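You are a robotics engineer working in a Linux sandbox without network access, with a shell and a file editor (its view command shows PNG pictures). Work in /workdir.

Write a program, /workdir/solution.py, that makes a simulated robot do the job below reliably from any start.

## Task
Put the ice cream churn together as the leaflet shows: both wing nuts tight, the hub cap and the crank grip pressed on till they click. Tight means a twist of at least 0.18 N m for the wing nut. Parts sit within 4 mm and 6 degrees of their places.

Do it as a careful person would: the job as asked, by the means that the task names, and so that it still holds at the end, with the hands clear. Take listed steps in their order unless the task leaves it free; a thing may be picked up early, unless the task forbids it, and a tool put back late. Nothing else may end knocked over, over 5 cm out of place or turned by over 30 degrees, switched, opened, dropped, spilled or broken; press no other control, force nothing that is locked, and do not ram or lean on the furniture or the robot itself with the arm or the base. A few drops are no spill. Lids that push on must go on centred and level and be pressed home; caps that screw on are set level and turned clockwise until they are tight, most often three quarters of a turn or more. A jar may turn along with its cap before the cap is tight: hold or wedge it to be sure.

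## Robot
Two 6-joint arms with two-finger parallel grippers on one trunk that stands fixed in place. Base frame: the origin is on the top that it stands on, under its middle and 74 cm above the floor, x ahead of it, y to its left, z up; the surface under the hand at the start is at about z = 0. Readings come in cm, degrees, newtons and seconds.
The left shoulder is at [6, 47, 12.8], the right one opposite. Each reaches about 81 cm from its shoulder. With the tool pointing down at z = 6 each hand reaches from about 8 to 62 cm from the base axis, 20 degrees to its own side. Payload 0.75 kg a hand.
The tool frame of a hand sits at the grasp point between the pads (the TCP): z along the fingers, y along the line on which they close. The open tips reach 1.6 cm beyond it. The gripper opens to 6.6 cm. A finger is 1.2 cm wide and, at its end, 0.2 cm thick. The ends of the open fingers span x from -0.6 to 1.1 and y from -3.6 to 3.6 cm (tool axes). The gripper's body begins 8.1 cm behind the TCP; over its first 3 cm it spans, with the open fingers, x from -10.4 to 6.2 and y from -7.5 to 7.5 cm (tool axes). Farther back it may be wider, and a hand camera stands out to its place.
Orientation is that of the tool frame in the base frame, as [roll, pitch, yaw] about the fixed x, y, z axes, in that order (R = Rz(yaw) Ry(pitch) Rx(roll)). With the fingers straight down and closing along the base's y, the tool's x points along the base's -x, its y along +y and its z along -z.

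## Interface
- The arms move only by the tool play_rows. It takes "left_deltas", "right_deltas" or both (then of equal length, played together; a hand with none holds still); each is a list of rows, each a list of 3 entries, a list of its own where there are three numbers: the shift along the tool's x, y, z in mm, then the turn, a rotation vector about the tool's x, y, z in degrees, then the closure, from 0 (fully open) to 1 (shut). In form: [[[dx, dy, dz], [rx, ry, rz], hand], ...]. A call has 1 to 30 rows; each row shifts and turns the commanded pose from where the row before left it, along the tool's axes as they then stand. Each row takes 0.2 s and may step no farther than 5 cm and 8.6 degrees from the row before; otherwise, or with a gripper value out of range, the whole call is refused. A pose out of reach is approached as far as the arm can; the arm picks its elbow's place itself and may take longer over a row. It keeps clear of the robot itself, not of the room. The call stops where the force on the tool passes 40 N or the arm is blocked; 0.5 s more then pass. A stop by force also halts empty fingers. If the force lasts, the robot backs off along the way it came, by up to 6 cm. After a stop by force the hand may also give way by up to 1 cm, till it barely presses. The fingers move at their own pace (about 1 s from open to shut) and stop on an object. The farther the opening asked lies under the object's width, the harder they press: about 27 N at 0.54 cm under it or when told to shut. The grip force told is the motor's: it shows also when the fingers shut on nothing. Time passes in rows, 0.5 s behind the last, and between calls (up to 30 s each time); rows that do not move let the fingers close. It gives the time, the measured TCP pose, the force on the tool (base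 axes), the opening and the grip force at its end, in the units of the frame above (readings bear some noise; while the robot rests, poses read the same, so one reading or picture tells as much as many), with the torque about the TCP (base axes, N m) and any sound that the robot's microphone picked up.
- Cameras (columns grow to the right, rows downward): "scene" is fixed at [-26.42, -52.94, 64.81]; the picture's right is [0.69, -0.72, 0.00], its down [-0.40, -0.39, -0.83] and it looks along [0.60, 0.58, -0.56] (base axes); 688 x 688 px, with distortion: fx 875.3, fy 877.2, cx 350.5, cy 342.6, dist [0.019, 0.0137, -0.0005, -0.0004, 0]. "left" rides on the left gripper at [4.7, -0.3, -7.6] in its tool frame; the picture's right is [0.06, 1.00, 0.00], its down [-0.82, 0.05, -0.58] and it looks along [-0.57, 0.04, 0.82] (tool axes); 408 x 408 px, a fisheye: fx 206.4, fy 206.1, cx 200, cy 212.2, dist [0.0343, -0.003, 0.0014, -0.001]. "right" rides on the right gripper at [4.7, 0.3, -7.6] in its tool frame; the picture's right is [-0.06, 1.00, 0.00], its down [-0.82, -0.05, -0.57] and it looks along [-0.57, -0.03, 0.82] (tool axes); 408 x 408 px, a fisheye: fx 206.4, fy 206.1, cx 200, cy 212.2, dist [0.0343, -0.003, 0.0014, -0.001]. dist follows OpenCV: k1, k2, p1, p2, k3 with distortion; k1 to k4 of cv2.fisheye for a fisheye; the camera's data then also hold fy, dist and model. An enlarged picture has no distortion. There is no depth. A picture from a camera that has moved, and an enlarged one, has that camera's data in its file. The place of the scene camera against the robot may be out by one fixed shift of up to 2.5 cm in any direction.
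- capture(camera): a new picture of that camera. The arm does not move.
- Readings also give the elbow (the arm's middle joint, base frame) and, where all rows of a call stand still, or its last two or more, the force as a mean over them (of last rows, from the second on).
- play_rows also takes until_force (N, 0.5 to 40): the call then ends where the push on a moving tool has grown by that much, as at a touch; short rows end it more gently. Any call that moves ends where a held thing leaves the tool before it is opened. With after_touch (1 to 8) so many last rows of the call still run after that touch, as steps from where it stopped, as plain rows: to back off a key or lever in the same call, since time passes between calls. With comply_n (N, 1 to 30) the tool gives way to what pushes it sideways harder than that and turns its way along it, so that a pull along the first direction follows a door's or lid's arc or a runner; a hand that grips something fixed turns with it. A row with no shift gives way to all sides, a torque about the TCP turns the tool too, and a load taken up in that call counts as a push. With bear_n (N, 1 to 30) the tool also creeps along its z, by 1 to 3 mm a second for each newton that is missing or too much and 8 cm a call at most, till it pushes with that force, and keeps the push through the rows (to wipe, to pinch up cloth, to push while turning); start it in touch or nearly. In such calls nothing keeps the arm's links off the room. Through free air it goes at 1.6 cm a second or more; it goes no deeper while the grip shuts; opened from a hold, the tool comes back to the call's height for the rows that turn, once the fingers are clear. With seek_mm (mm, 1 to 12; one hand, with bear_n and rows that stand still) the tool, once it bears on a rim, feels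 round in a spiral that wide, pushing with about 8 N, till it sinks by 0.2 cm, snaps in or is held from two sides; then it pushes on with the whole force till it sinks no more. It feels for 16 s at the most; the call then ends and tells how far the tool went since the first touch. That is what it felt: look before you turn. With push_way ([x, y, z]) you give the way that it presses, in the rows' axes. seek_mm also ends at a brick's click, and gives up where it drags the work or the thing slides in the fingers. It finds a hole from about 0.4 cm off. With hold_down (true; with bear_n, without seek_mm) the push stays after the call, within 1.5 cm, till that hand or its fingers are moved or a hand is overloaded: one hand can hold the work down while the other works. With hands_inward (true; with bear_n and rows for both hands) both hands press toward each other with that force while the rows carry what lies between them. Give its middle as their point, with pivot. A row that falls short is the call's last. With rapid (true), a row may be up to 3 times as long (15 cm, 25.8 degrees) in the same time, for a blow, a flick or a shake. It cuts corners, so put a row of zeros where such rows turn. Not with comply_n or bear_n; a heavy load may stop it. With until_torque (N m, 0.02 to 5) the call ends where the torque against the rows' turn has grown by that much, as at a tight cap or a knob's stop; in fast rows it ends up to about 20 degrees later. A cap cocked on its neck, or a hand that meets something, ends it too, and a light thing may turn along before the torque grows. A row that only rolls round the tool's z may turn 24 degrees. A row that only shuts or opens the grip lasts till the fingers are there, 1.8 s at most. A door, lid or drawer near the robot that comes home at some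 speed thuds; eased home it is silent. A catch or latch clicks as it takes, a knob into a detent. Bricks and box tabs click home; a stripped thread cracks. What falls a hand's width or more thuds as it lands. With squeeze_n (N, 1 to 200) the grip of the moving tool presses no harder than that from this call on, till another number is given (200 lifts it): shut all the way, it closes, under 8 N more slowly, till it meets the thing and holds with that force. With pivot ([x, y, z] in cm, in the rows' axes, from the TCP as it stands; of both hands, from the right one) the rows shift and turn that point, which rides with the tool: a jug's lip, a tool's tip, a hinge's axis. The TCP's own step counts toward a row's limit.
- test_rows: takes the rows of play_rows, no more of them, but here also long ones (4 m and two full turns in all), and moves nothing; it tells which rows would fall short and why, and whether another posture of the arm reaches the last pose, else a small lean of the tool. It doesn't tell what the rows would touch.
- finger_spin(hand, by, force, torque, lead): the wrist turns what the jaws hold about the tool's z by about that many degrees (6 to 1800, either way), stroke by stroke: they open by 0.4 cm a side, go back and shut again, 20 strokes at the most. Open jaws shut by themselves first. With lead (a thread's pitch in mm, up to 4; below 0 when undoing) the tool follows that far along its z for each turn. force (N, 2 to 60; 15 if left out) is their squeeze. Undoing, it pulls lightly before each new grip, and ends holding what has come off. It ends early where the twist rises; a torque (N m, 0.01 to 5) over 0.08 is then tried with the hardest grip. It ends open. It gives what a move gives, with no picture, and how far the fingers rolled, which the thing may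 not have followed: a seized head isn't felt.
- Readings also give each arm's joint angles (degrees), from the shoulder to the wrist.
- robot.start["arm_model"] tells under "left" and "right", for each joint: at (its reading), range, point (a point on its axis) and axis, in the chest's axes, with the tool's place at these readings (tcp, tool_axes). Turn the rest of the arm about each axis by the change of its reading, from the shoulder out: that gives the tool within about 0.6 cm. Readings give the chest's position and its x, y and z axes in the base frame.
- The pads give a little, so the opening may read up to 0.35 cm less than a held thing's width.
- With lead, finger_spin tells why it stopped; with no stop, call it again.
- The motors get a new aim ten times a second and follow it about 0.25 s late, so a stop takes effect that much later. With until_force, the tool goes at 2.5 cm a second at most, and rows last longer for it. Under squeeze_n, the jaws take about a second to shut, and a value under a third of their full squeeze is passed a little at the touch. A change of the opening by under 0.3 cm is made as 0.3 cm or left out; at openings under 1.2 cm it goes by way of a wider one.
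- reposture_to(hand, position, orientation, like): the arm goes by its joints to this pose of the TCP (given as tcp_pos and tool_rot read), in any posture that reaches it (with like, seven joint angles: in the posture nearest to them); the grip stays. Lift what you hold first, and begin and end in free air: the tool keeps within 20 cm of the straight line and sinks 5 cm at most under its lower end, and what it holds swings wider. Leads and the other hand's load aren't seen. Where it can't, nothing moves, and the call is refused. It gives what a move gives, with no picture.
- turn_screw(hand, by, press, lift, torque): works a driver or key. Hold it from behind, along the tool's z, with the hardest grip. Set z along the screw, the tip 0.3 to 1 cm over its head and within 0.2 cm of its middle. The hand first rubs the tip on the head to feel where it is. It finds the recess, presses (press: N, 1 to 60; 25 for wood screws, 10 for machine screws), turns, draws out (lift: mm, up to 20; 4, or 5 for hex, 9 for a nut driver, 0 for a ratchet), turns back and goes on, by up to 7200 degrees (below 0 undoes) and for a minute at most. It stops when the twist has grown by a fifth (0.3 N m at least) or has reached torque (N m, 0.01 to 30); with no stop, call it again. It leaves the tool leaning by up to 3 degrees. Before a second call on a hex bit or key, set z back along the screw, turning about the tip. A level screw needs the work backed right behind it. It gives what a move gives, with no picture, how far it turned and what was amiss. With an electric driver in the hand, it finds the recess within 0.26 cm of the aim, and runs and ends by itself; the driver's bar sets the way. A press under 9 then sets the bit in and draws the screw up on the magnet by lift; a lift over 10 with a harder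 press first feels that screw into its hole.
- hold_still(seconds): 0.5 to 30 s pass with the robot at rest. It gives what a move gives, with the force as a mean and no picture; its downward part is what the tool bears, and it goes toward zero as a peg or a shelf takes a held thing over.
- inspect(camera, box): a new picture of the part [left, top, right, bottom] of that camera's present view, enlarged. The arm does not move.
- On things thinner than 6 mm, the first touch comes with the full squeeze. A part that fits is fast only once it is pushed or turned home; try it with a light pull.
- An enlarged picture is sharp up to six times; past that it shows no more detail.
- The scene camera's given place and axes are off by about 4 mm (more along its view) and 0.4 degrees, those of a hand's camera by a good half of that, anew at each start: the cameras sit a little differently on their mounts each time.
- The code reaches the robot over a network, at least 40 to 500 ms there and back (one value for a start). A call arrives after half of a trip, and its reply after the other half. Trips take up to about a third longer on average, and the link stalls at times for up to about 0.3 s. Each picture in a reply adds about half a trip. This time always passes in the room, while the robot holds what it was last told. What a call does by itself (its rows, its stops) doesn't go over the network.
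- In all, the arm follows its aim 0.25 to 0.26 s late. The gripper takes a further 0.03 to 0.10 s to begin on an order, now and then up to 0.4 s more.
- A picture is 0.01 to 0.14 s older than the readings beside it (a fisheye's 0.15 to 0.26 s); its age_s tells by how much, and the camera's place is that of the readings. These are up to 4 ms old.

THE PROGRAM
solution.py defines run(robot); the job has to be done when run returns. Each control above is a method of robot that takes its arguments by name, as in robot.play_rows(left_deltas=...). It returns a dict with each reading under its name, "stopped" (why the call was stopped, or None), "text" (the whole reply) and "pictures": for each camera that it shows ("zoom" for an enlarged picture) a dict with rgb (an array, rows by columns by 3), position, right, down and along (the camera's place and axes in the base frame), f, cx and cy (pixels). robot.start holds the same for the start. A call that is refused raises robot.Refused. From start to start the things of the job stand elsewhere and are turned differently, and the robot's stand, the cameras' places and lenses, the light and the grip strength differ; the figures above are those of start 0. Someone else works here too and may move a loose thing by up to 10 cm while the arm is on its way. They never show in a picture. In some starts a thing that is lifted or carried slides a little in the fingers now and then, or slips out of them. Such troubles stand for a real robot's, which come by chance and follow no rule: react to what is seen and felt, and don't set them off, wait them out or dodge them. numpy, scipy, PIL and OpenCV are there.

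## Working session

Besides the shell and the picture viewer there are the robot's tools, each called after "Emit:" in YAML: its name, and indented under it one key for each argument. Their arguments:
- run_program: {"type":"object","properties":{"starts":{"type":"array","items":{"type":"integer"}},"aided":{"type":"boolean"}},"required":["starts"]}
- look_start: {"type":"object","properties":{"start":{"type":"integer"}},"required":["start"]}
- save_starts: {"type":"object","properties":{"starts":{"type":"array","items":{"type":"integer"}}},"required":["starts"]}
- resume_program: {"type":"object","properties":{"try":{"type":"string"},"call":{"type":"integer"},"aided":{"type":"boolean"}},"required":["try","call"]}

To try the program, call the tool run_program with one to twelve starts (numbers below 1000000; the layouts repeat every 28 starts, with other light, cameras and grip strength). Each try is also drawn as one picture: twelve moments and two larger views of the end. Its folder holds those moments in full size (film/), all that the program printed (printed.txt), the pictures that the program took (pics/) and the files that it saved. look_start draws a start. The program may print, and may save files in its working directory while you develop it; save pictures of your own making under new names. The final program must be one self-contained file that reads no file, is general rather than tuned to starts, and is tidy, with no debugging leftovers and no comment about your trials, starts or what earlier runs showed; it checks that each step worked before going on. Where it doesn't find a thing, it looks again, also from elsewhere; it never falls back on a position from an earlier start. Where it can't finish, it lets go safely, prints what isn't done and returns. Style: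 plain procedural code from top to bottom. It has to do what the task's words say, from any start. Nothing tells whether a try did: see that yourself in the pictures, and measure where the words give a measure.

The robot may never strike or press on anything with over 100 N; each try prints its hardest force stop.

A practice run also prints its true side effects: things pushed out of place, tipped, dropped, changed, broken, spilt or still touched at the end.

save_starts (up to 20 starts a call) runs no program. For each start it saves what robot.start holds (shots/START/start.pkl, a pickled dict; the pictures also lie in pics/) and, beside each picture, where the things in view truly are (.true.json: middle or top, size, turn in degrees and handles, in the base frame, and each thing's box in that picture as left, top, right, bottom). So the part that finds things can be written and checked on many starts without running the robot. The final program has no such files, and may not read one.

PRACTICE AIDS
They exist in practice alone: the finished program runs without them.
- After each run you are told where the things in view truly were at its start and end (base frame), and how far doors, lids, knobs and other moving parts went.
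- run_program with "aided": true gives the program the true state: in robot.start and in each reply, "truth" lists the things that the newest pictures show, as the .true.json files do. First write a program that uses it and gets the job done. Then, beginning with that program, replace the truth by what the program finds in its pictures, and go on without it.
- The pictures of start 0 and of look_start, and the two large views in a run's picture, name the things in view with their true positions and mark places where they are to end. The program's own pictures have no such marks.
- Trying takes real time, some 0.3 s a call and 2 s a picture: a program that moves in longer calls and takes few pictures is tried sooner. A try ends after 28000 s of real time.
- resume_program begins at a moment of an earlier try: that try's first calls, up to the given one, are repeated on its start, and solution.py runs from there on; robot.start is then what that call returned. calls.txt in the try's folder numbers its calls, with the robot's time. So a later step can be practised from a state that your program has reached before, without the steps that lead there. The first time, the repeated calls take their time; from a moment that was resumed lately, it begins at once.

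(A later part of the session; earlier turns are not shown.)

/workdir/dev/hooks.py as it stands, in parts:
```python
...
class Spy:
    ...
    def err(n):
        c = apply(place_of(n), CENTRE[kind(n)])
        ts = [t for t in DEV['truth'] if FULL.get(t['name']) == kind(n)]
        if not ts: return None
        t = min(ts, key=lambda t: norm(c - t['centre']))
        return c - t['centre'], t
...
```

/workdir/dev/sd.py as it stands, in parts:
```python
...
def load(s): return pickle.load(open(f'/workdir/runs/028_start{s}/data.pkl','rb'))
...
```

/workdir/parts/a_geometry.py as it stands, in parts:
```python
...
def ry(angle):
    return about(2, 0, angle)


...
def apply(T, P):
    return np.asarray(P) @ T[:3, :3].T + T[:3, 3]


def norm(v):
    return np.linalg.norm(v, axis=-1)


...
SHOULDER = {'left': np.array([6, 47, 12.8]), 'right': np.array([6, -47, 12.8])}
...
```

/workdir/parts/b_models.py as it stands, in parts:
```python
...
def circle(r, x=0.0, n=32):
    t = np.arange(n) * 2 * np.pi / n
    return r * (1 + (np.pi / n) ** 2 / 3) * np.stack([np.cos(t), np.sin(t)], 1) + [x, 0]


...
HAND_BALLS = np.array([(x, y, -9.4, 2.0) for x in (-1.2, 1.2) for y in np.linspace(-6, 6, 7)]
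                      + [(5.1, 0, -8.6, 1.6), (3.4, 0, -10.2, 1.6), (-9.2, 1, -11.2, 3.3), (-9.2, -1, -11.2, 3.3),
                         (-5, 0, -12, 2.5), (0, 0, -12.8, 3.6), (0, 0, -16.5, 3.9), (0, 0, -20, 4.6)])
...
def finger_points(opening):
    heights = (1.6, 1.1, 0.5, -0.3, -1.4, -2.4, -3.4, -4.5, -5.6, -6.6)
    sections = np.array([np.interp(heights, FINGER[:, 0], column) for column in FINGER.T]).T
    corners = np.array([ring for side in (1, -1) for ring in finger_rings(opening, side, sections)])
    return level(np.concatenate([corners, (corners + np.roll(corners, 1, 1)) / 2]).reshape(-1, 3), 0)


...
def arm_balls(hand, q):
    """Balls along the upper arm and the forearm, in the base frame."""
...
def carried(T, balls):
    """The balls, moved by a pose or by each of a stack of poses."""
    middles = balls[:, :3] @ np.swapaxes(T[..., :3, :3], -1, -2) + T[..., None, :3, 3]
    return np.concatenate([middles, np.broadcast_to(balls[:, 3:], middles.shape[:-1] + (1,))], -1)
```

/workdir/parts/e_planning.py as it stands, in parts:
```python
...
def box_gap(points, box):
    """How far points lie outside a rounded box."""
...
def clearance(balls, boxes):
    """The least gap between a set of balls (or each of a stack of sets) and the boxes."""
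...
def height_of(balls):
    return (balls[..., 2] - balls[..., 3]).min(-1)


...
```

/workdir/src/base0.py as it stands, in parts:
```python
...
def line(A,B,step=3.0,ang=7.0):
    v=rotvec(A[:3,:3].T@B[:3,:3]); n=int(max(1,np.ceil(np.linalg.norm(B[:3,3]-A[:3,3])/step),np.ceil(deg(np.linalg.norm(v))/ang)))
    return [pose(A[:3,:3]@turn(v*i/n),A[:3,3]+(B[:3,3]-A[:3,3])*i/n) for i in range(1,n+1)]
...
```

```bash
cd /workdir; cat parts/c_edges.py; cat build.py dev/hooks.py dev/common.py dev/xr.py dev/xp.py dev/xn.py dev/t5.py dev/lib.py dev/m.py
```

```text
# ---------------------------------------------------------------- fitting a mesh to a picture

TONES = np.array([[1 / 3, 1 / 3, 1 / 3], [1.5, -1.5, 0], [0.6, 0.6, -1.2]], np.float32).T


def given_pose(picture):
    U, _, V = np.linalg.svd(np.array([picture['right'], picture['down'], picture['along']]).T)
    return pose(U @ V, picture['position'])


def pixels(picture, X):
    """Where points, given in the camera's frame, show in its picture."""
    d = picture.get('dist')
    if picture.get('model') == 'fisheye':
        r = norm(X[..., :2]) + 1e-12
        t = np.arctan2(r, X[..., 2])
        s = t * np.polyval([d[3], d[2], d[1], d[0], 1], t * t) / r
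        x, y = X[..., 0] * s, X[..., 1] * s
    else:
        depth = np.maximum(X[..., 2], 1e-3)
        x, y = X[..., 0] / depth, X[..., 1] / depth
        if d is not None:
            r2 = np.minimum(x * x + y * y, 2)
            k = np.polyval([d[4], d[1], d[0], 1], r2)
            x, y = (x * k + 2 * d[2] * x * y + d[3] * (r2 + 2 * x * x), y * k + d[2] * (r2 + 2 * y * y) + 2 * d[3] * x * y)
    return np.stack([picture['f'] * x + picture['cx'], picture.get('fy', picture['f']) * y + picture['cy']], -1)


def in_view(picture, X, border=3):
    u = pixels(picture, X)
    inside = ((u > border) & (u < len(picture['rgb']) - 1 - border)).all(-1)
    return inside & (X[..., 2] > 0.45 * norm(X))


def pixel_rates(picture, X):
    """How the points' pixels move with a twist in the camera's frame (points x 2 x 6)."""
    rates = np.stack([(pixels(picture, X + e) - pixels(picture, X - e)) / 2e-3 for e in np.eye(3) * 1e-3], -1)
    return np.concatenate([rates, np.cross(X[:, None], rates)], -1)


def behind_mesh(X, shape, T):
    """Which points does the mesh hide? The points and its pose are in the camera's frame."""
    hidden = np.zeros(len(X), bool)
    if not behind_balls(X, np.r_[apply(T, shape['middle']), shape['radius']][None]).any():
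        return hidden
    f = np.flatnonzero(shape['hides'] & (shape['normals'] @ inv(T)[:3, 3] > shape['offsets']))
    quads = apply(T, shape['points'])[shape['faces'][f]]
    u = (X[:, :2] / np.maximum(X[:, 2:], 1e-3)).astype(np.float32)
    w = (quads[..., :2] / np.maximum(quads[..., 2:], 1e-3)).astype(np.float32)
    low, high = w.min(1), w.max(1)
    near = (low <= u.max(0)).all(1) & (high >= u.min(0)).all(1) & (quads[..., 2].max(1) > 0)
    quads, low, high, f = quads[near], low[near], high[near], f[near]
    i, j = np.nonzero((u[:, :1] >= low[:, 0]) & (u[:, :1] <= high[:, 0]) & (u[:, 1:] >= low[:, 1]) & (u[:, 1:] <= high[:, 1]))
    inside = (np.einsum('nkc,nc->nk', np.cross(quads, np.roll(quads, -1, 1))[j], X[i]) <= 0).all(1)
    depth = ((X[i] - quads[j, 0]) * (shape['normals'][f[j]] @ T[:3, :3].T)).sum(1)
    hidden[i[inside & (depth < -0.004)]] = True
    return hidden


def behind_balls(X, balls):
    along = np.clip(unit(X) @ balls[:, :3].T, 0, norm(X)[:, None])
    return (norm(unit(X)[:, None] * along[..., None] - balls[:, :3]) < balls[:, 3]).any(1)


def outline(picture, shape, T, meshes=(), balls=np.zeros((0, 4)), most=250):
    """Points on the edges that the camera sees of a mesh, and the edges' directions, in the mesh's frame."""
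    E = shape['edges']
    front = shape['normals'] @ inv(T)[:3, 3] > shape['offsets']
    E = E[(front[E[:, 2]] != front[E[:, 3]]) | (shape['sharp'] & front[E[:, 2]])]
    A, B = shape['points'][E[:, 0]], shape['points'][E[:, 1]]
    XA, XB = apply(T, A), apply(T, B)
    length = np.minimum(norm(pixels(picture, XA) - pixels(picture, XB)), 1500) * (np.minimum(XA, XB)[:, 2] > 0.5) + 1e-6
    total = np.cumsum(length)
    t = np.arange(1.5, total[-1], max(3, total[-1] / (5 * most)))
    i = np.searchsorted(total, t)
    P, D = B[i] + (A - B)[i] * ((total[i] - t) / length[i])[:, None], unit(B - A)[i]
    X = apply(T, P + 0.004 * unit(shape['normals'][E[i, 2]] + shape['normals'][E[i, 3]]))
    keep = np.flatnonzero(in_view(picture, X))
    keep = keep[~behind_balls(X[keep], balls)]
    for other, place in [(shape, T), *meshes]:
        keep = keep[~behind_mesh(X[keep], other, place)]
    if len(keep) > most:
        keep = keep[np.linspace(0, len(keep) - 1, most).astype(int)]
    return P[keep], D[keep]


def edge_pixels(picture, T, P, D):
    """The pixels of edge points and the edges' normals there."""
    u = pixels(picture, apply(T, P))
    return u, unit(pixels(picture, apply(T, P + 0.01 * D)) - u)[:, ::-1] * [1, -1]


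def smooth(picture):
    if 'smooth' not in picture:
        picture['smooth'] = cv2.GaussianBlur(picture['rgb'].astype(np.float32), (0, 0), 0.75) + 14
    return picture['smooth']


def tone_steps(picture, u, n, reach):
    """The four sharpest steps of tone along each normal: their offsets and strengths."""
    s = np.arange(-reach - 3, reach + 3.1, 0.5)
    sideways = n[:, None, None, ::-1] * [-1, 1] * np.linspace(-3, 3, 5)[:, None, None]
    grid = (u[:, None, None] + n[:, None, None] * s[:, None] + sideways).astype(np.float32).reshape(len(u), -1, 2)
    rows = cv2.remap(smooth(picture), grid, None, cv2.INTER_LINEAR, borderMode=cv2.BORDER_REPLICATE)
    rows = rows.reshape(len(u), 5, len(s), 3).mean(1)
    mean = cv2.GaussianBlur((rows[:, 3:] + rows[:, :-3]) / 2, (31, 1), 5, borderType=cv2.BORDER_REPLICATE)
    step = norm((rows[:, 3:] - rows[:, :-3]) / mean @ TONES)
    shading = np.minimum(cv2.blur(step, (21, 1), borderType=cv2.BORDER_REPLICATE), 0.04)[:, 1:-1]
    before, here, after = step[:, :-2], step[:, 1:-1], step[:, 2:]
    strength = np.maximum(here - shading - 0.006, 0) * ((here > before) & (here >= after))
    offset = s[1:-4] + 0.75 + 0.25 * (before - after) / np.minimum(before + after - 2 * here, -1e-9) * (strength > 0)
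    best = np.argsort(-strength, 1)[:, :4]
    return np.take_along_axis(offset, best, 1), np.take_along_axis(strength / (strength + 0.04), best, 1)


def edge_maps(picture, shrink):
    """For twelve directions of the normal, how strong an edge lies at each pixel of the shrunk picture."""
    if ('edges', shrink) not in picture:
        tones = np.log(smooth(picture)) @ TONES
        tones[..., 1:] = cv2.GaussianBlur(np.ascontiguousarray(tones[..., 1:]), (0, 0), 0.6)
        tones = cv2.resize(tones, None, fx=1 / shrink, fy=1 / shrink, interpolation=cv2.INTER_AREA)
        gx, gy = cv2.Sobel(tones, -1, 1, 0, scale=0.25), cv2.Sobel(tones, -1, 0, 1, scale=0.25)
        xx, yy, xy = (gx * gx).sum(2), (gy * gy).sum(2), (gx * gy).sum(2)
        step, angle = np.sqrt(xx + yy), np.arctan2(2 * xy, xx - yy)
        step = np.maximum(step - np.minimum(cv2.blur(step, (9, 9)), 0.05) - 0.008, 0)
        maps = [step / (step + 0.04) * np.maximum(np.cos(angle - k * np.pi / 6), 0) ** 3 for k in range(12)]
        picture['edges', shrink] = np.stack([cv2.GaussianBlur(cv2.dilate(m, np.ones((3, 3))), (0, 0), 0.8) for m in maps])
    return picture['edges', shrink]


def slide(picture, u, n, steps, shrink):
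    """How well the edge points match for each shift of up to so many steps of the shrunk picture."""
    maps = edge_maps(picture, shrink)
    if picture.get(('padded', shrink), (-1,))[0] < steps:
        picture['padded', shrink] = steps, np.pad(maps, ((0, 0), (steps, steps), (steps, steps)), constant_values=0.15)
    pad, padded = picture['padded', shrink]
    corners = np.clip(np.round((u + 0.5) / shrink - 0.5).astype(int), 0, maps.shape[1] - 1) + pad - steps
    score = np.zeros((2 * steps + 1, 2 * steps + 1), np.float32)
    for (x, y), k in zip(corners, np.round(heading(n) / 15).astype(int) % 12):
        score += padded[k, y:y + 2 * steps + 1, x:x + 2 * steps + 1]
    return score / len(u)


def rough_fit(picture, T, A, P, D):
    """Searches the poses twist(A y) T on a grid, for y of unit spread. Gives the best y and its grain in pixels."""
    u, n = edge_pixels(picture, T, P, D)
    rates = pixel_rates(picture, apply(T, P)) @ A
    gain = np.linalg.pinv(rates.mean(0), 1e-3)
    bending = np.einsum('nc,nck->nk', n, rates - rates @ gain @ rates.mean(0))
    _, sizes, modes = np.linalg.svd(bending / np.sqrt(len(P)), full_matrices=False)
    reach = 3 * np.linalg.norm(rates.mean(0), 2)
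    if reach < 4 and sizes[0] < 1.5:
        return np.zeros(6), 1
    shrink = int(np.clip(min(max(reach / 20, sizes[0] / 2), np.ptp(u, axis=0).max() / 28), 1, 6))
    steps = int(min(reach / shrink + 2, 70))
    shifts = np.stack(np.meshgrid(*[np.arange(-steps, steps + 1) * shrink] * 2), -1) @ gain.T
    counts = np.minimum((1.1 * sizes[:3] / shrink + 0.4).astype(int), (4, 2, 1))
    axes = [np.arange(-k, k + 1) * 2.4 / (k + 0.5) for k in counts]
    best = -np.inf, None
    for y in np.stack(np.meshgrid(*axes), -1).reshape(-1, 3) @ modes[:3]:
        if norm(y) < 3:
            score = slide(picture, *edge_pixels(picture, twist(A @ y) @ T, P, D), steps, shrink)
            score = score - 0.008 * ((shifts + y) ** 2).sum(-1)
            if score.max() > best[0]:
                best = score.max(), y + shifts.reshape(-1, 6)[score.argmax()]
    return best[1], shrink


def fine_fit(picture, shape, T, A, blockers, y, grain):
    """Draws the edges onto the picture's. Gives y, its information and the share of edges met."""
    widths = [w for w in (7, 5, 3.5, 2.5) if w < 1.5 * grain + 1.2] + [1.8, 1.3, 1.0, 0.8]
    for k, width in enumerate(widths):
        if k % 2 == 0 or width < 1:
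            P, D = outline(picture, shape, twist(A @ y) @ T, *blockers)
            if len(P) < 12:
                return y, np.eye(6), None
            u, n = edge_pixels(picture, twist(A @ y) @ T, P, D)
            offsets, strengths = tone_steps(picture, u, n, int(2.5 * width) + 1)
        for _ in range(3):
            X = apply(twist(A @ y) @ T, P)
            gaps = offsets - ((pixels(picture, X) - u) * n).sum(1)[:, None]
            pulls = strengths ** 2 * np.exp(-0.5 * (gaps / width) ** 2)
            gap, met = (pulls * gaps).sum(1) / (pulls.sum(1) + 1e-12), pulls.sum(1) / (pulls.sum(1) + 0.15)
            J = np.einsum('nc,nck->nk', n, pixel_rates(picture, X)) @ A
            weighted = J.T * met / (3 + width ** 2)
            information = np.eye(6) + weighted @ J
            y = y + np.linalg.solve(information, weighted @ gap - y)
    return y, information, float(met.mean())
import sys,glob,json
src=''.join(open(f).read() for f in sorted(glob.glob('/workdir/parts/*.py')))
mode=sys.argv[1] if len(sys.argv)>1 else 'final'
if mode!='final':
    cfg={}
    for a in sys.argv[2:]:
        k,v=a.split('=',1)
        try: cfg[k]=json.loads(v)
        except Exception: cfg[k]=v
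    json.dump(cfg,open('/workdir/dev/cfg.json','w'))
    src+=open('/workdir/dev/hooks.py').read()+open('/workdir/dev/common.py').read()+open(f'/workdir/dev/{mode}.py').read()
open('/workdir/solution.py','w').write(src)
compile(src,'solution.py','exec'); print('built',mode,src.count('\n'),'lines')


# ================================================================ DEV HOOKS
import sys, os, json, pickle, time, traceback, glob
np.set_printoptions(precision=2, suppress=True, linewidth=200)
DEV = dict(calls=0, truth={}, n=0, t0=time.time(), sheet=[], time=0)
FULL = {'churn tub': 'tub', 'freezer can': 'can', 'dasher': 'dasher', 'can lid': 'lid', 'churn bridge': 'bridge', 'brass bush': 'bush', 'churn crank': 'crank', 'wing nut': 'nut', 'hub cap': 'cap', 'crank grip': 'grip', 'dasher block': 'block', 'ice cream churn leaflet': 'leaflet'}
CENTRE = {'tub': (0, 0, 8.8), 'can': (0, 0, 5.8), 'dasher': (0, 0, 9), 'lid': (0, 0, 1.15), 'bridge': (0, 0, .57), 'bush': (0, 0, 1.05), 'crank': (2.35, 0, 1.4), 'nut': (0, 0, 1.0), 'cap': (0, 0, .85), 'grip': (0, 0, 2.05), 'block': (0, 0, 1.2), 'leaflet': (0, 9.65, 13.3)}
def truth_poses(t):
    k = FULL[t['name']]
    Rs = [rz(t['yaw'])] if t['tilt'] < 20 else [rz(t['yaw'] + a) @ rx(t['tilt']) for a in (0, 90, 180, 270)]
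    if k == 'crank': Rs.append(rz(t['yaw'] + 180))
    return [shift(t['centre']) @ R @ shift(-np.array(CENTRE[k])) for R in Rs]
def draw(pic, names, size=None):
    im = np.clip(255 * (pic['rgb'] / 255.) ** 0.7, 0, 255).astype(np.uint8)
    C = inv(place_of(pic['camera']))
    for k, name in enumerate(names):
        if name not in frames: continue
        T = C @ place_of(name)
        P = outline(pic, shape_of(name), T, *blockers_in(pic['camera'], name), most=600)[0]
        for x, y in np.round(pixels(pic, apply(T, P))).astype(int):
            im[y, x] = [(0, 255, 0), (0, 255, 255), (255, 255, 0), (255, 0, 255)][k % 4]
    return im
def save(name, im): cv2.imwrite(name, im[..., ::-1], [cv2.IMWRITE_JPEG_QUALITY, 93])
def say(*a): print('[%d]' % DEV['calls'], *a)
class Spy:
    def __init__(s, r): s._r = r; s.start = r.start; s.Refused = r.Refused
    def __getattr__(s, n):
        f = getattr(s._r, n)
        def g(**k):
            DEV['calls'] += 1
            r = f(**k)
            DEV['time'] = r.get('time_s', DEV['time'])
            if r.get('truth'): DEV['truth'] = r['truth']
            odd = [l for l in r['text'].split('\n') if not l.startswith(('left_', 'right_', 'time_s', 'chest', 'left joints', 'right joints')) and l.strip()] if n not in ('capture', 'inspect') else []
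            if odd or r.get('stopped'): say(n, 'stopped:', r.get('stopped'), odd, {k: v for k, v in r.items() if 'sound' in k})
            DEV['last'] = r
            return r
        return g
_study = study
def study(picture, names):
    if picture is None: return {}
    before = {n: place_of(n) for n in names if n in frames}
    out = _study(picture, names)
    if CFG.get('sheets', True):
        DEV['n'] += 1; os.makedirs('looks', exist_ok=True)
        save('looks/%03d.jpg' % DEV['n'], draw(picture, [n for n in names if out.get(n) is not None]))
    say('  pic', DEV['n'], picture['camera'], 'f%d' % picture['f'], ' '.join('%s %.2f' % (n, s) for n, s in out.items() if s is not None))
    return out
def debug_picture(pic, name, T):
    im = np.clip(255 * (pic['rgb'] / 255.) ** 0.7, 0, 255).astype(np.uint8)
    if T is not None:
        V = inv(place_of(pic['camera'])) @ T
        for x, y in np.round(pixels(pic, apply(V, outline(pic, shape_of(name), V, most=600)[0]))).astype(int): im[y, x] = (0, 255, 0)
    DEV['n'] += 1; os.makedirs('looks', exist_ok=True); save('looks/%03d.jpg' % DEV['n'], im); say('  pic', DEV['n'])
def against_truth(names, ref=None):
    def err(n):
        c = apply(place_of(n), CENTRE[kind(n)])
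        ts = [t for t in DEV['truth'] if FULL.get(t['name']) == kind(n)]
        if not ts: return None
        t = min(ts, key=lambda t: norm(c - t['centre']))
        return c - t['centre'], t
    e0 = err(ref) if ref else None
    for n in names:
        e = err(n) if n in frames else None
        if e: say('   truth', n, e[1]['centre'], 'yaw', e[1]['yaw'], 'tilt', e[1]['tilt'], '| belief-truth', e[0] - (e0[0] if e0 else 0), 'yaw %.0f tilt %.1f' % (heading(place_of(n)[:3, 0]), lean(place_of(n))))
def checkpoint(label):
    pickle.dump(dict(root=root, frames=frames, arms=arms, calls=DEV['calls'], n=DEV['n']), open('ck_%s.pkl' % label.replace(' ', '_'), 'wb'))
    say('== checkpoint', label, 'sim %.0f s, real %.0f s' % (DEV['time'], time.time() - DEV['t0']))
def restore(path):
    d = pickle.load(open(path, 'rb')); root[:] = d['root']; frames.clear(); frames.update(d['frames']); arms.update(d['arms']); DEV['calls'] = d['calls']; [arms[h].setdefault('clicked', False) for h in HANDS]
CFG = json.load(open('/workdir/dev/cfg.json'))
def aided_find(robot):
    for h in HANDS:
        study(dict(robot.start['pictures'][h], camera=h + ' camera'), [h + ' fingers'])
    for h in HANDS:
        C = shift(SHOULDER[h] * (1, 1, 0)) @ rz(83 if h == 'left' else -83)
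    th = list(robot.start['truth'])
    for t in json.load(open('/workdir/dev/layouts.json'))[str(int(os.getcwd().split('start')[-1].split('_')[0]) % 28)]:
        if not any(t['name'] == u['name'] and norm(np.array(t['centre']) - u['centre']) < 3 for u in th): th.append(t)
    nuts = ['first nut', 'second nut']; cand = {}
    for t in th:
        if t['name'] in FULL:
            k = FULL[t['name']]; n = nuts.pop(0) if k == 'nut' else k
            cand[n] = truth_poses(t); rest(n, cand[n][0], 0.3, 1)
    pics = [dict(robot.start['pictures']['scene'], camera='scene')] + [dict(robot.start['pictures'][h], camera=h + ' camera') for h in HANDS]
    for p in pics: study(p, ['tub', 'block'])
    for h in HANDS: park(robot, h)
    study(shoot(robot, 'scene'), ['tub', 'block', 'bridge'])
    for n, Ts in cand.items():
        if len(Ts) > 1:
            pic = shoot(robot, 'scene', middle_of(n), 5); sc = []
            for T in Ts:
                frames[n]['pose'] = T; sc.append((measure(pic, n, 2) or 0) if pic else 0)
                if pic:
                    V = inv(place_of('scene')) @ T; P, D = outline(pic, shape_of(n), V); A = spread(V, 0.15, 2)
                    sc[-1] = fine_fit(pic, shape_of(n), V, A, (), *rough_fit(pic, V, A, P, D))[2] or 0
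            say(n, 'hyp', np.array(sc)); rest(n, Ts[int(np.argmax(sc))], 0.15, 2)
rest=assume_resting
real_run=run
def run(robot):
    sys.stdout = open('log.txt', 'w', buffering=1)
    robot = Spy(robot)
    try:
        if CFG.get('resume'):
            restore(CFG['resume'])
        main(robot)
    except Exception:
        traceback.print_exc(file=sys.stdout)
    checkpoint('end'); sys.stdout=sys.__stdout__; print(''.join(l for l in open('log.txt') if not l.startswith('['))[-1500:])
_survey=survey
def survey(robot):
    _survey(robot); say('missing',missing()); against_truth(THINGS); checkpoint('survey')
def main(robot):
    if not CFG.get('resume'): return real_run(robot)
    for name in PARTS[PARTS.index(CFG['part']):]:
        if not do_step(robot,name): break
    for hand in HANDS: park(robot,hand)
def main(robot):
    begin_belief(robot.start); rng=np.random.default_rng(1); out=[]; hand='right'
    T0=read_pose(robot.start,hand); R=robot._r
    while len(out)<700:
        far=len(out)%7==6
        a=rng.uniform(-10,130); r=rng.uniform(9,21)
        p=SHOULDER[hand]*(1,1,0)+(r*np.cos(rad(a)),r*np.sin(rad(a)),rng.uniform(1.6,3))
        if far:
            a=rng.uniform(-100,60); r=rng.uniform(7,18); p=np.array((r*np.cos(rad(a)),r*np.sin(rad(a)),rng.uniform(1.6,3)))
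        T=shift(p)@pointing(rng.uniform(-180,180),rng.uniform(-45,45))
        q=inverse(hand,T)
        if joint_room(q)<2: continue
        D=inv(T0)@T; cl=float(rng.uniform(0.2,0.5))
        t=R.test_rows(right_deltas=[[(D[:3,3]*10).tolist(),turn_of(D).tolist(),cl]])
        out.append((T,q,cl,t['text']))
    pickle.dump(out,open('probe.pkl','wb'))
    for o in out[:8]: print(o[3][:300])
_play=play
def play(robot,hand,rows,**o):
    r=_play(robot,hand,rows,**o)
    if DEV.get('on'):
        p=shoot(robot,hand,middle_of(DEV['on']),3.5)
        t=min((t for t in DEV['truth'] if t['name']=='wing nut'),key=lambda t:norm(middle_of(DEV['on'])-t['centre']),default=None)
        T=place_of(hand); tip=apply(T,(TIP_X,0,1.6))-place_of(DEV['on'])[:3,3]
        DEV['n']+=1; save('looks/%03d.jpg'%DEV['n'],draw(p,[DEV['on']]))
        say('    rows',len(rows),'pic',DEV['n'],'q',arms[hand]['joints'],'open %.2f'%arms[hand]['opening'],'hand yaw %.0f'%heading(T[:3,0]),'tip',tip,'nut',t and (t['centre'],t['yaw'],'rel %.0f'%wrap(t['yaw']-heading(T[:3,0]),180)),r[hand+'_torque'][2])
    return r
_confirm=confirm
def confirm(robot,hand,name,h):
    _confirm(robot,hand,name,h); DEV['on']=name; DEV['k']=DEV.get('k',0)
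_ft=find_turn
def find_turn(p,n):
    _ft(p,n); DEV['k']+=1
    if DEV['k']>7: raise Exception('enough')
def main(robot):
    os.makedirs('looks',exist_ok=True); screw_down(robot,CFG['part'])
exec(open('/workdir/dev/lib.py').read()); exec(open('/workdir/dev/common.py').read())
L=json.load(open('/workdir/dev/layouts.json'))
def setup(s,seed=0):
    st,_=load_start(s); begin_belief(st); rng=np.random.default_rng(seed+s)
    nuts=['first nut','second nut']
    for t in L[str(s)]:
        if t['name'] in FULL:
            k=FULL[t['name']]; n=nuts.pop(0) if k=='nut' else k
            Ts=truth_poses(t); T=Ts[0]
            if t['tilt']>20: T=Ts[[0,2][rng.integers(2)] if k=='nut' else [1,3][rng.integers(2)]]
            rest(n,T,0.1,1)
if __name__=='__main__':
  for s in eval(sys.argv[1]):
    setup(s); out=[]; t0=time.time()
    for n in PARTS:
        local=seats_for(n,SEATS[kind(n)][1]); legs=[]
        try:
            for _ in range(5):
                c=0; hand,same,g,stop=plan_move(n,place_of('tub')@local,SEATS[kind(n)][3]+2,0); legs.append('%s%d'%(hand[0],round(deg(np.arctan2(-g[2,0],-g[2,2])))))
                if not legs[1:]: c0=c
                if stop is None: break
                assume(n,None,settled(n,stop[0]),0.1,1)
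            out.append('%s %s %.0f'%(kind(n)[:3],'>'.join(legs),c0))
        except Setback as e: out.append('%s FAIL %s'%(n.upper(),middle_of(n).round()))
        assume(n,'tub',local[0],0.1,1)
        try:
            if kind(n)=='nut': choose_stance(n,apply(place_of(n),(0,0,.9)),np.array([[-140], [-110], [-80]]) + np.linspace(0, STROKE + 10, 9),4.6)
            if n in('cap','grip'): choose_stance(n,apply(place_of(n),(0,0,MESHES[n]['points'][:,2].max())),np.array([[-90],[90]]),0)
        except Setback as e: out.append('NOSTANCE')
    print(s,'%.0fs'%(time.time()-t0),'|'.join(out),flush=True)
import glob
exec(''.join(open(f).read() for f in sorted(glob.glob('/workdir/parts/*.py')))+open('/workdir/dev/hooks.py').read())
sys.path.insert(0,'/workdir'); import mont
def load_start(s):
    st=pickle.load(open(f'/workdir/shots/{s}/start.pkl','rb')); th=[]
    for c in ('scene','left','right'):
        for t in json.load(open(f'/workdir/shots/{s}/pics/000_{c}.true.json'))['things']:
            if not any(t['centre']==u['centre'] for u in th): th.append(t)
    return st,th
import sys,glob; sys.path.insert(0,'/workdir'); import mont
run=sorted(glob.glob('/workdir/runs/'+sys.argv[1]+'*'))[-1] if sys.argv[1]!='-' else sorted(glob.glob('/workdir/runs/*'))[-1]
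fs=[f'{run}/looks/{int(a):03d}.jpg' for a in sys.argv[4:]]
mont.mont(fs,'/workdir/pics/a.png',int(sys.argv[2]),int(sys.argv[3]))
```

```bash
cd /workdir; cp -r parts parts_bak_032; cat > dev/t14.py <<'E'
exec(open('/workdir/dev/lib.py').read())
import collections,re
D=pickle.load(open('/workdir/runs/032_start9/probe.pkl','rb'))
c=collections.Counter(re.sub(r'[-\d.]+','#',d[3])[-260:] for d in D)
for k,v in c.most_common(12): print(v,repr(k))
E
python dev/t14.py
```

```text
267 'every row is in reach'
211 "right hand would fall short: row # (row #: the arm would meet the robot's body; short by # cm and # degrees; no clear posture reaches the last pose from here)"
134 "right hand would fall short: row # (row #: the arm would meet the robot's body; short by # cm and # degrees; no clear posture reaches the last pose from here; it does with the tool turned by [#, #, #] degrees about the base axes)"
36 'right hand would fall short: row # (row #: joint # at its end (# is at the shoulder); short by # cm and # degrees; another posture of the arm reaches the last pose)'
23 'right hand would fall short: row # (row #: joint # at its end (# is at the shoulder); short by # cm and # degrees; no clear posture reaches the last pose from here; it does with the tool turned by [#, #, #] degrees about the base axes)'
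19 'right hand would fall short: row # (row #: joint # at its end (# is at the shoulder); short by # cm and # degrees; no clear posture reaches the last pose from here)'
5 'right hand would fall short: row # (row #: the arm would meet the other arm; short by # cm and # degrees; another posture of the arm reaches the last pose)'
5 "right hand would fall short: row # (row #: the arm would meet the robot's body; short by # cm and # degrees; another posture of the arm reaches the last pose)"
```

```bash
cd /workdir; cat > dev/t14.py <<'E'
exec(open('/workdir/dev/lib.py').read())
import collections,re
D=pickle.load(open('/workdir/runs/032_start9/probe.pkl','rb'))
ok=[d for d in D if 'every row' in d[3] or ('another posture' in d[3])]
bad=[d for d in D if "robot's body" in d[3] and 'no clear' in d[3]]
print(len(ok),len(bad))
S=SHOULDER['right']
def feats(d):
    T,q,cl,_=d
    B=carried(T,HAND_BALLS); F=carried(T,finger_points(6.6*(1-cl)))
    A=arm_balls('right',q)
    near=norm((T[:3,3]-S)[:2])<22
    rad_=lambda X,zmax:(np.hypot(norm(X[:,:2]-S[:2]),np.maximum(X[:,2]-zmax,0))-X[:,3]).min()
    up=(norm(B[:,None,:3]-A[None,:7,:3])-B[:,None,3]).min()
    mast=clearance(np.vstack([B,F]),[(np.eye(4), (0, 5.6, 5.6, 5.6, 0, 9)), (ry(-12.5), (0, 3.2, 3.2, 3.2, 0, 80))])
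    return near,rad_(B,9),rad_(B,14),rad_(F,2),rad_(F,9),up,mast,q[2],norm((T[:3,3]-S)[:2]),height_of(B)
O=np.array([feats(d) for d in ok],float);Bd=np.array([feats(d) for d in bad],float)
names='near body9 body14 fing2 fing9 upper mast elbow r h'.split()
for near in (1,0):
    o,b=O[O[:,0]==near],Bd[Bd[:,0]==near]; print('near',near,len(o),len(b))
    for k in range(1,10):
        print(names[k],'ok',np.percentile(o[:,k],[0,2,10,50,100]),'bad',np.percentile(b[:,k],[0,50,90,98,100]) if len(b) else '')
import matplotlib; matplotlib.use('Agg')
E
python dev/t14.py 2>&1 | tail -30
```

```text
313 345
near 1 234 328
body9 ok [ 4.4   7.61  9.68 12.17 20.26] bad [ 0.09  7.1  10.21 12.13 13.61]
body14 ok [ 3.17  6.52  9.18 11.69 20.05] bad [-1.01  6.7   9.83 11.53 13.55]
fing2 ok [10.77 11.37 12.57 14.14 19.46] bad [ 3.78  9.41 11.93 13.64 15.76]
fing9 ok [10.12 10.83 11.66 13.55 19.46] bad [ 2.79  8.27 11.04 12.71 15.  ]
upper ok [ 3.18  6.62  9.15 11.57 18.41] bad [-0.67  6.9   9.9  11.42 13.75]
mast ok [ 5.47  8.24 12.   12.   12.  ] bad [12. 12. 12. 12. 12.]
elbow ok [114.47 119.   124.63 136.08 154.38] bad [131.66 146.83 154.   155.51 155.99]
r ok [12.57 13.67 15.11 18.45 20.99] bad [ 9.03 13.27 17.21 19.16 20.82]
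h ok [-0.21  0.71  2.95  6.7  10.25] bad [ 0.18  6.4   9.18  9.82 10.15]
near 0 79 17
body9 ok [14.19 19.42 22.53 32.81 49.38] bad [29.15 38.72 43.79 45.3  45.76]
body14 ok [14.19 19.42 22.28 32.81 49.34] bad [29.11 38.71 43.73 45.22 45.65]
fing2 ok [22.13 24.31 27.7  37.74 52.15] bad [27.99 42.72 46.43 47.9  48.23]
fing9 ok [21.85 24.03 27.3  37.32 51.99] bad [27.75 42.47 46.21 47.54 47.83]
upper ok [13.76 18.03 20.01 24.87 28.54] bad [24.17 26.15 27.81 27.95 27.99]
mast ok [-1.71 -1.4  -0.68  2.2   9.99] bad [-5.02 -2.76 -1.56 -1.19 -1.13]
elbow ok [ 20.71  29.89  41.86  89.2  142.52] bad [ 56.06  78.64  96.82 100.17 101.7 ]
r ok [30.06 30.79 32.31 42.58 58.34] bad [30.61 48.38 52.76 53.93 54.09]
h ok [1.05 1.42 3.04 6.75 9.84] bad [1.85 6.38 8.15 9.   9.35]
Traceback (most recent call last):
  File "/workdir/dev/t14.py", line 23, in <module>
    import matplotlib; matplotlib.use('Agg')
    ^^^^^^^^^^^^^^^^^
ModuleNotFoundError: No module named 'matplotlib'
```

```bash
cd /workdir; cat >> dev/t14.py <<'E'
E
sed -i '$d' dev/t14.py; cat >> dev/t14.py <<'E'
im=np.full((900,900,3),255,np.uint8)
def px(p): return (int(450-(p[1]+40)*22),int(800-(p[0]+2)*22))
for L,c in ((ok,(0,150,0)),(bad,(255,0,0))):
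    for d in L:
        T=d[0]; cv2.circle(im,px(T[:3,3]),3,c,-1); cv2.line(im,px(T[:3,3]),px(apply(T,(0,0,-1.5))),c,1)
cv2.circle(im,px(S),5,(0,0,0),-1)
for r in (10,15,20): cv2.circle(im,px(S),22*r,(180,180,180),1)
cv2.imwrite('pics/a.png',im[...,::-1])
# logistic feature search
import itertools
allD=[d for d in ok+bad if norm((d[0][:3,3]-S)[:2])<22]; y=np.array([not any(d is o for o in ok) for d in allD])
Ts=np.array([d[0] for d in allD])
best=[]
for zmax in (0,2,4,6,8,10,13,16):
  for x0 in (-2,0,2):
    for tz in (1.6,0,-2,-4,-6,-8,-10,-14,-20):
      for tx in (-6,-3,0,3):
        P=(Ts@np.array([tx,0,tz,1]))[:,:3]
        f=np.hypot(norm(P[:,:2]-S[:2]-(x0,0)),np.maximum(P[:,2]-zmax,0))
        o=np.argsort(f); err=(np.cumsum(~y[o])+y.sum()-np.cumsum(y[o])); best.append((err.min(),zmax,x0,tz,tx,f[o][err.argmin()]))
for b in sorted(best)[:8]: print(b)
E
python dev/t14.py | tail -8
```

```text
(np.int64(47), 0, 0, -10, 0, np.float64(20.653906831443756))
(np.int64(47), 0, 0, -8, 0, np.float64(19.654839809945656))
(np.int64(47), 2, 0, -8, 0, np.float64(18.605305148813397))
(np.int64(49), 4, 0, -8, 0, np.float64(17.892485321821315))
(np.int64(50), 6, 0, -8, 0, np.float64(17.489961848635684))
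(np.int64(53), 2, 0, -10, 0, np.float64(19.40599400649046))
(np.int64(53), 8, 0, -8, 0, np.float64(17.260341217670234))
(np.int64(55), 0, 0, -6, 0, np.float64(18.4044532173661))
```

View /workdir/pics/a.png

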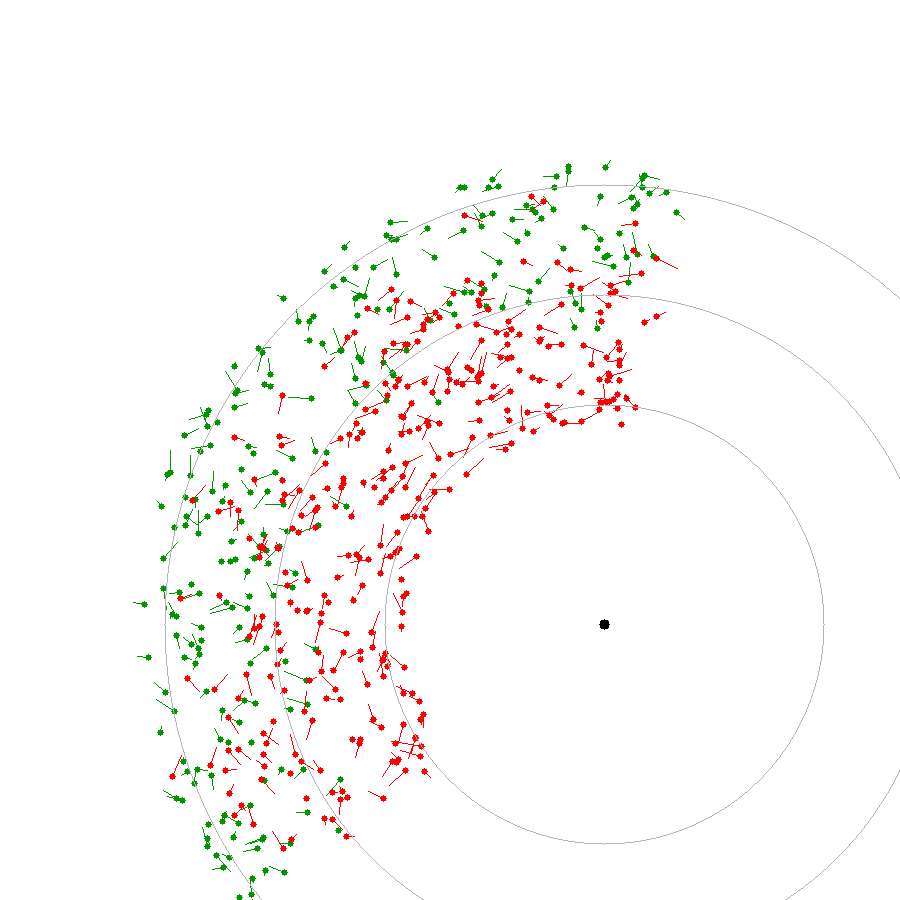

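```bash
cd /workdir; cat > dev/t15.py <<'E'
exec(open('/workdir/dev/lib.py').read())
D=pickle.load(open('/workdir/runs/032_start9/probe.pkl','rb')); S=SHOULDER['right']
A=[d for d in D if norm((d[0][:3,3]-S)[:2])<22 and ('every row' in d[3] or 'another posture' in d[3] or ("robot's body" in d[3]))]
y=np.array([("robot's body" in d[3] and 'no clear' in d[3]) for d in A])
B=np.array([carried(d[0],HAND_BALLS) for d in A]); F=np.array([carried(d[0],finger_points(6.6*(1-d[2]))) for d in A])
B[...,:2]-=S[:2]; F[...,:2]-=S[:2]
groups={'fing':F,'rail':B[:,:14],'cam':B[:,14:16],'twin':B[:,16:19],'wrist':B[:,19:]}
res=[]
rng=np.random.default_rng(0)
def dist(X,p):
    x,hx,hy,r,z1=p
    return (box_gap(X[...,:3],(x,hx,hy,r*min(hx,hy),-5,z1))-X[...,3]).min(1)
from scipy.optimize import differential_evolution
def f(p,hard=False):
    g=np.min([dist(X,p[:5])-m for X,m in zip(groups.values(),p[5:])],0)
    if hard: return ((g<0)&~y).sum(),((g>=0)&y).sum()
    return np.logaddexp(0,np.where(y,g,-g)/0.3).clip(0,4).sum()
r=differential_evolution(f,[(-3,3),(3,14),(3,14),(0,1),(0,16)]+[(0,12)]*5,maxiter=60,popsize=10,seed=1,tol=1e-3)
print(r.x,r.fun,f(r.x,True))
for R in np.arange(10,13,0.5):
  for z1 in (1,2,4,6,8):
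    for m in (0,1,2,3):
      p=np.r_[0,R,R,1,z1,[m]*5]; a,b=f(p,True)
      if a+b<45: print(R,z1,m,a,b)
E
python dev/t15.py; python - <<'E'
import json,numpy as np
L=json.load(open('/workdir/dev/layouts.json'))
for s,ts in L.items():
    for t in ts:
        if t['name'] in ('wing nut','churn crank','hub cap','crank grip','brass bush','can lid','dasher','freezer can','churn bridge'):
            c=np.array(t['centre']); r=min(np.hypot(c[0]-6,c[1]-47),np.hypot(c[0]-6,c[1]+47))
            if r<19: print(s,t['name'],c,round(r,1),t['yaw'],t['tilt'])
E
```

```text
[-0.74  7.1   5.92  0.78  7.02  4.44  4.09  3.27  1.91  5.71] 50.52462296122414 (np.int64(11), np.int64(11))
10.0 6 2 30 7
10.0 8 1 20 13
10.5 4 2 19 25
10.5 6 1 12 27
10.5 8 0 5 33
10.5 8 1 38 2
11.0 6 1 24 13
11.0 8 0 15 17
11.5 8 0 32 7
12.5 6 0 27 11
1 freezer can [19.1 55.   5.8] 15.3 12.0 0
1 can lid [16.5 33.5  1.2] 17.1 77.0 0
2 can lid [12.3 32.4  1.2] 15.9 90.0 0
3 freezer can [17.  34.8  5.8] 16.4 -71.0 0
3 churn crank [ 24.3 -42.9   1.4] 18.8 44.0 0
3 wing nut [ 10.5 -34.2   0.8] 13.6 -123.0 90
6 freezer can [20.4 36.8  5.8] 17.6 -116.0 0
9 churn crank [ 14.2 -33.9   1.4] 15.5 145.0 0
11 freezer can [17.6 59.7  5.8] 17.2 4.0 0
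11 brass bush [17.7 36.3  1.1] 15.9 107.0 0
12 wing nut [ 16.9 -39.9   0.8] 13.0 20.0 90
16 hub cap [ 19.4 -34.2   0.9] 18.5 -36.0 0
20 churn crank [ 19.6 -37.    1.4] 16.9 147.0 0
22 dasher [ 8.4 28.2  9. ] 19.0 50.0 0
24 hub cap [ 18.5 -39.9   0.9] 14.4 131.0 0
25 freezer can [19.2 34.2  5.8] 18.4 11.0 0
26 freezer can [16.  33.2  5.8] 17.0 -25.0 0
27 freezer can [12.9 32.8  5.8] 15.8 -134.0 0
```

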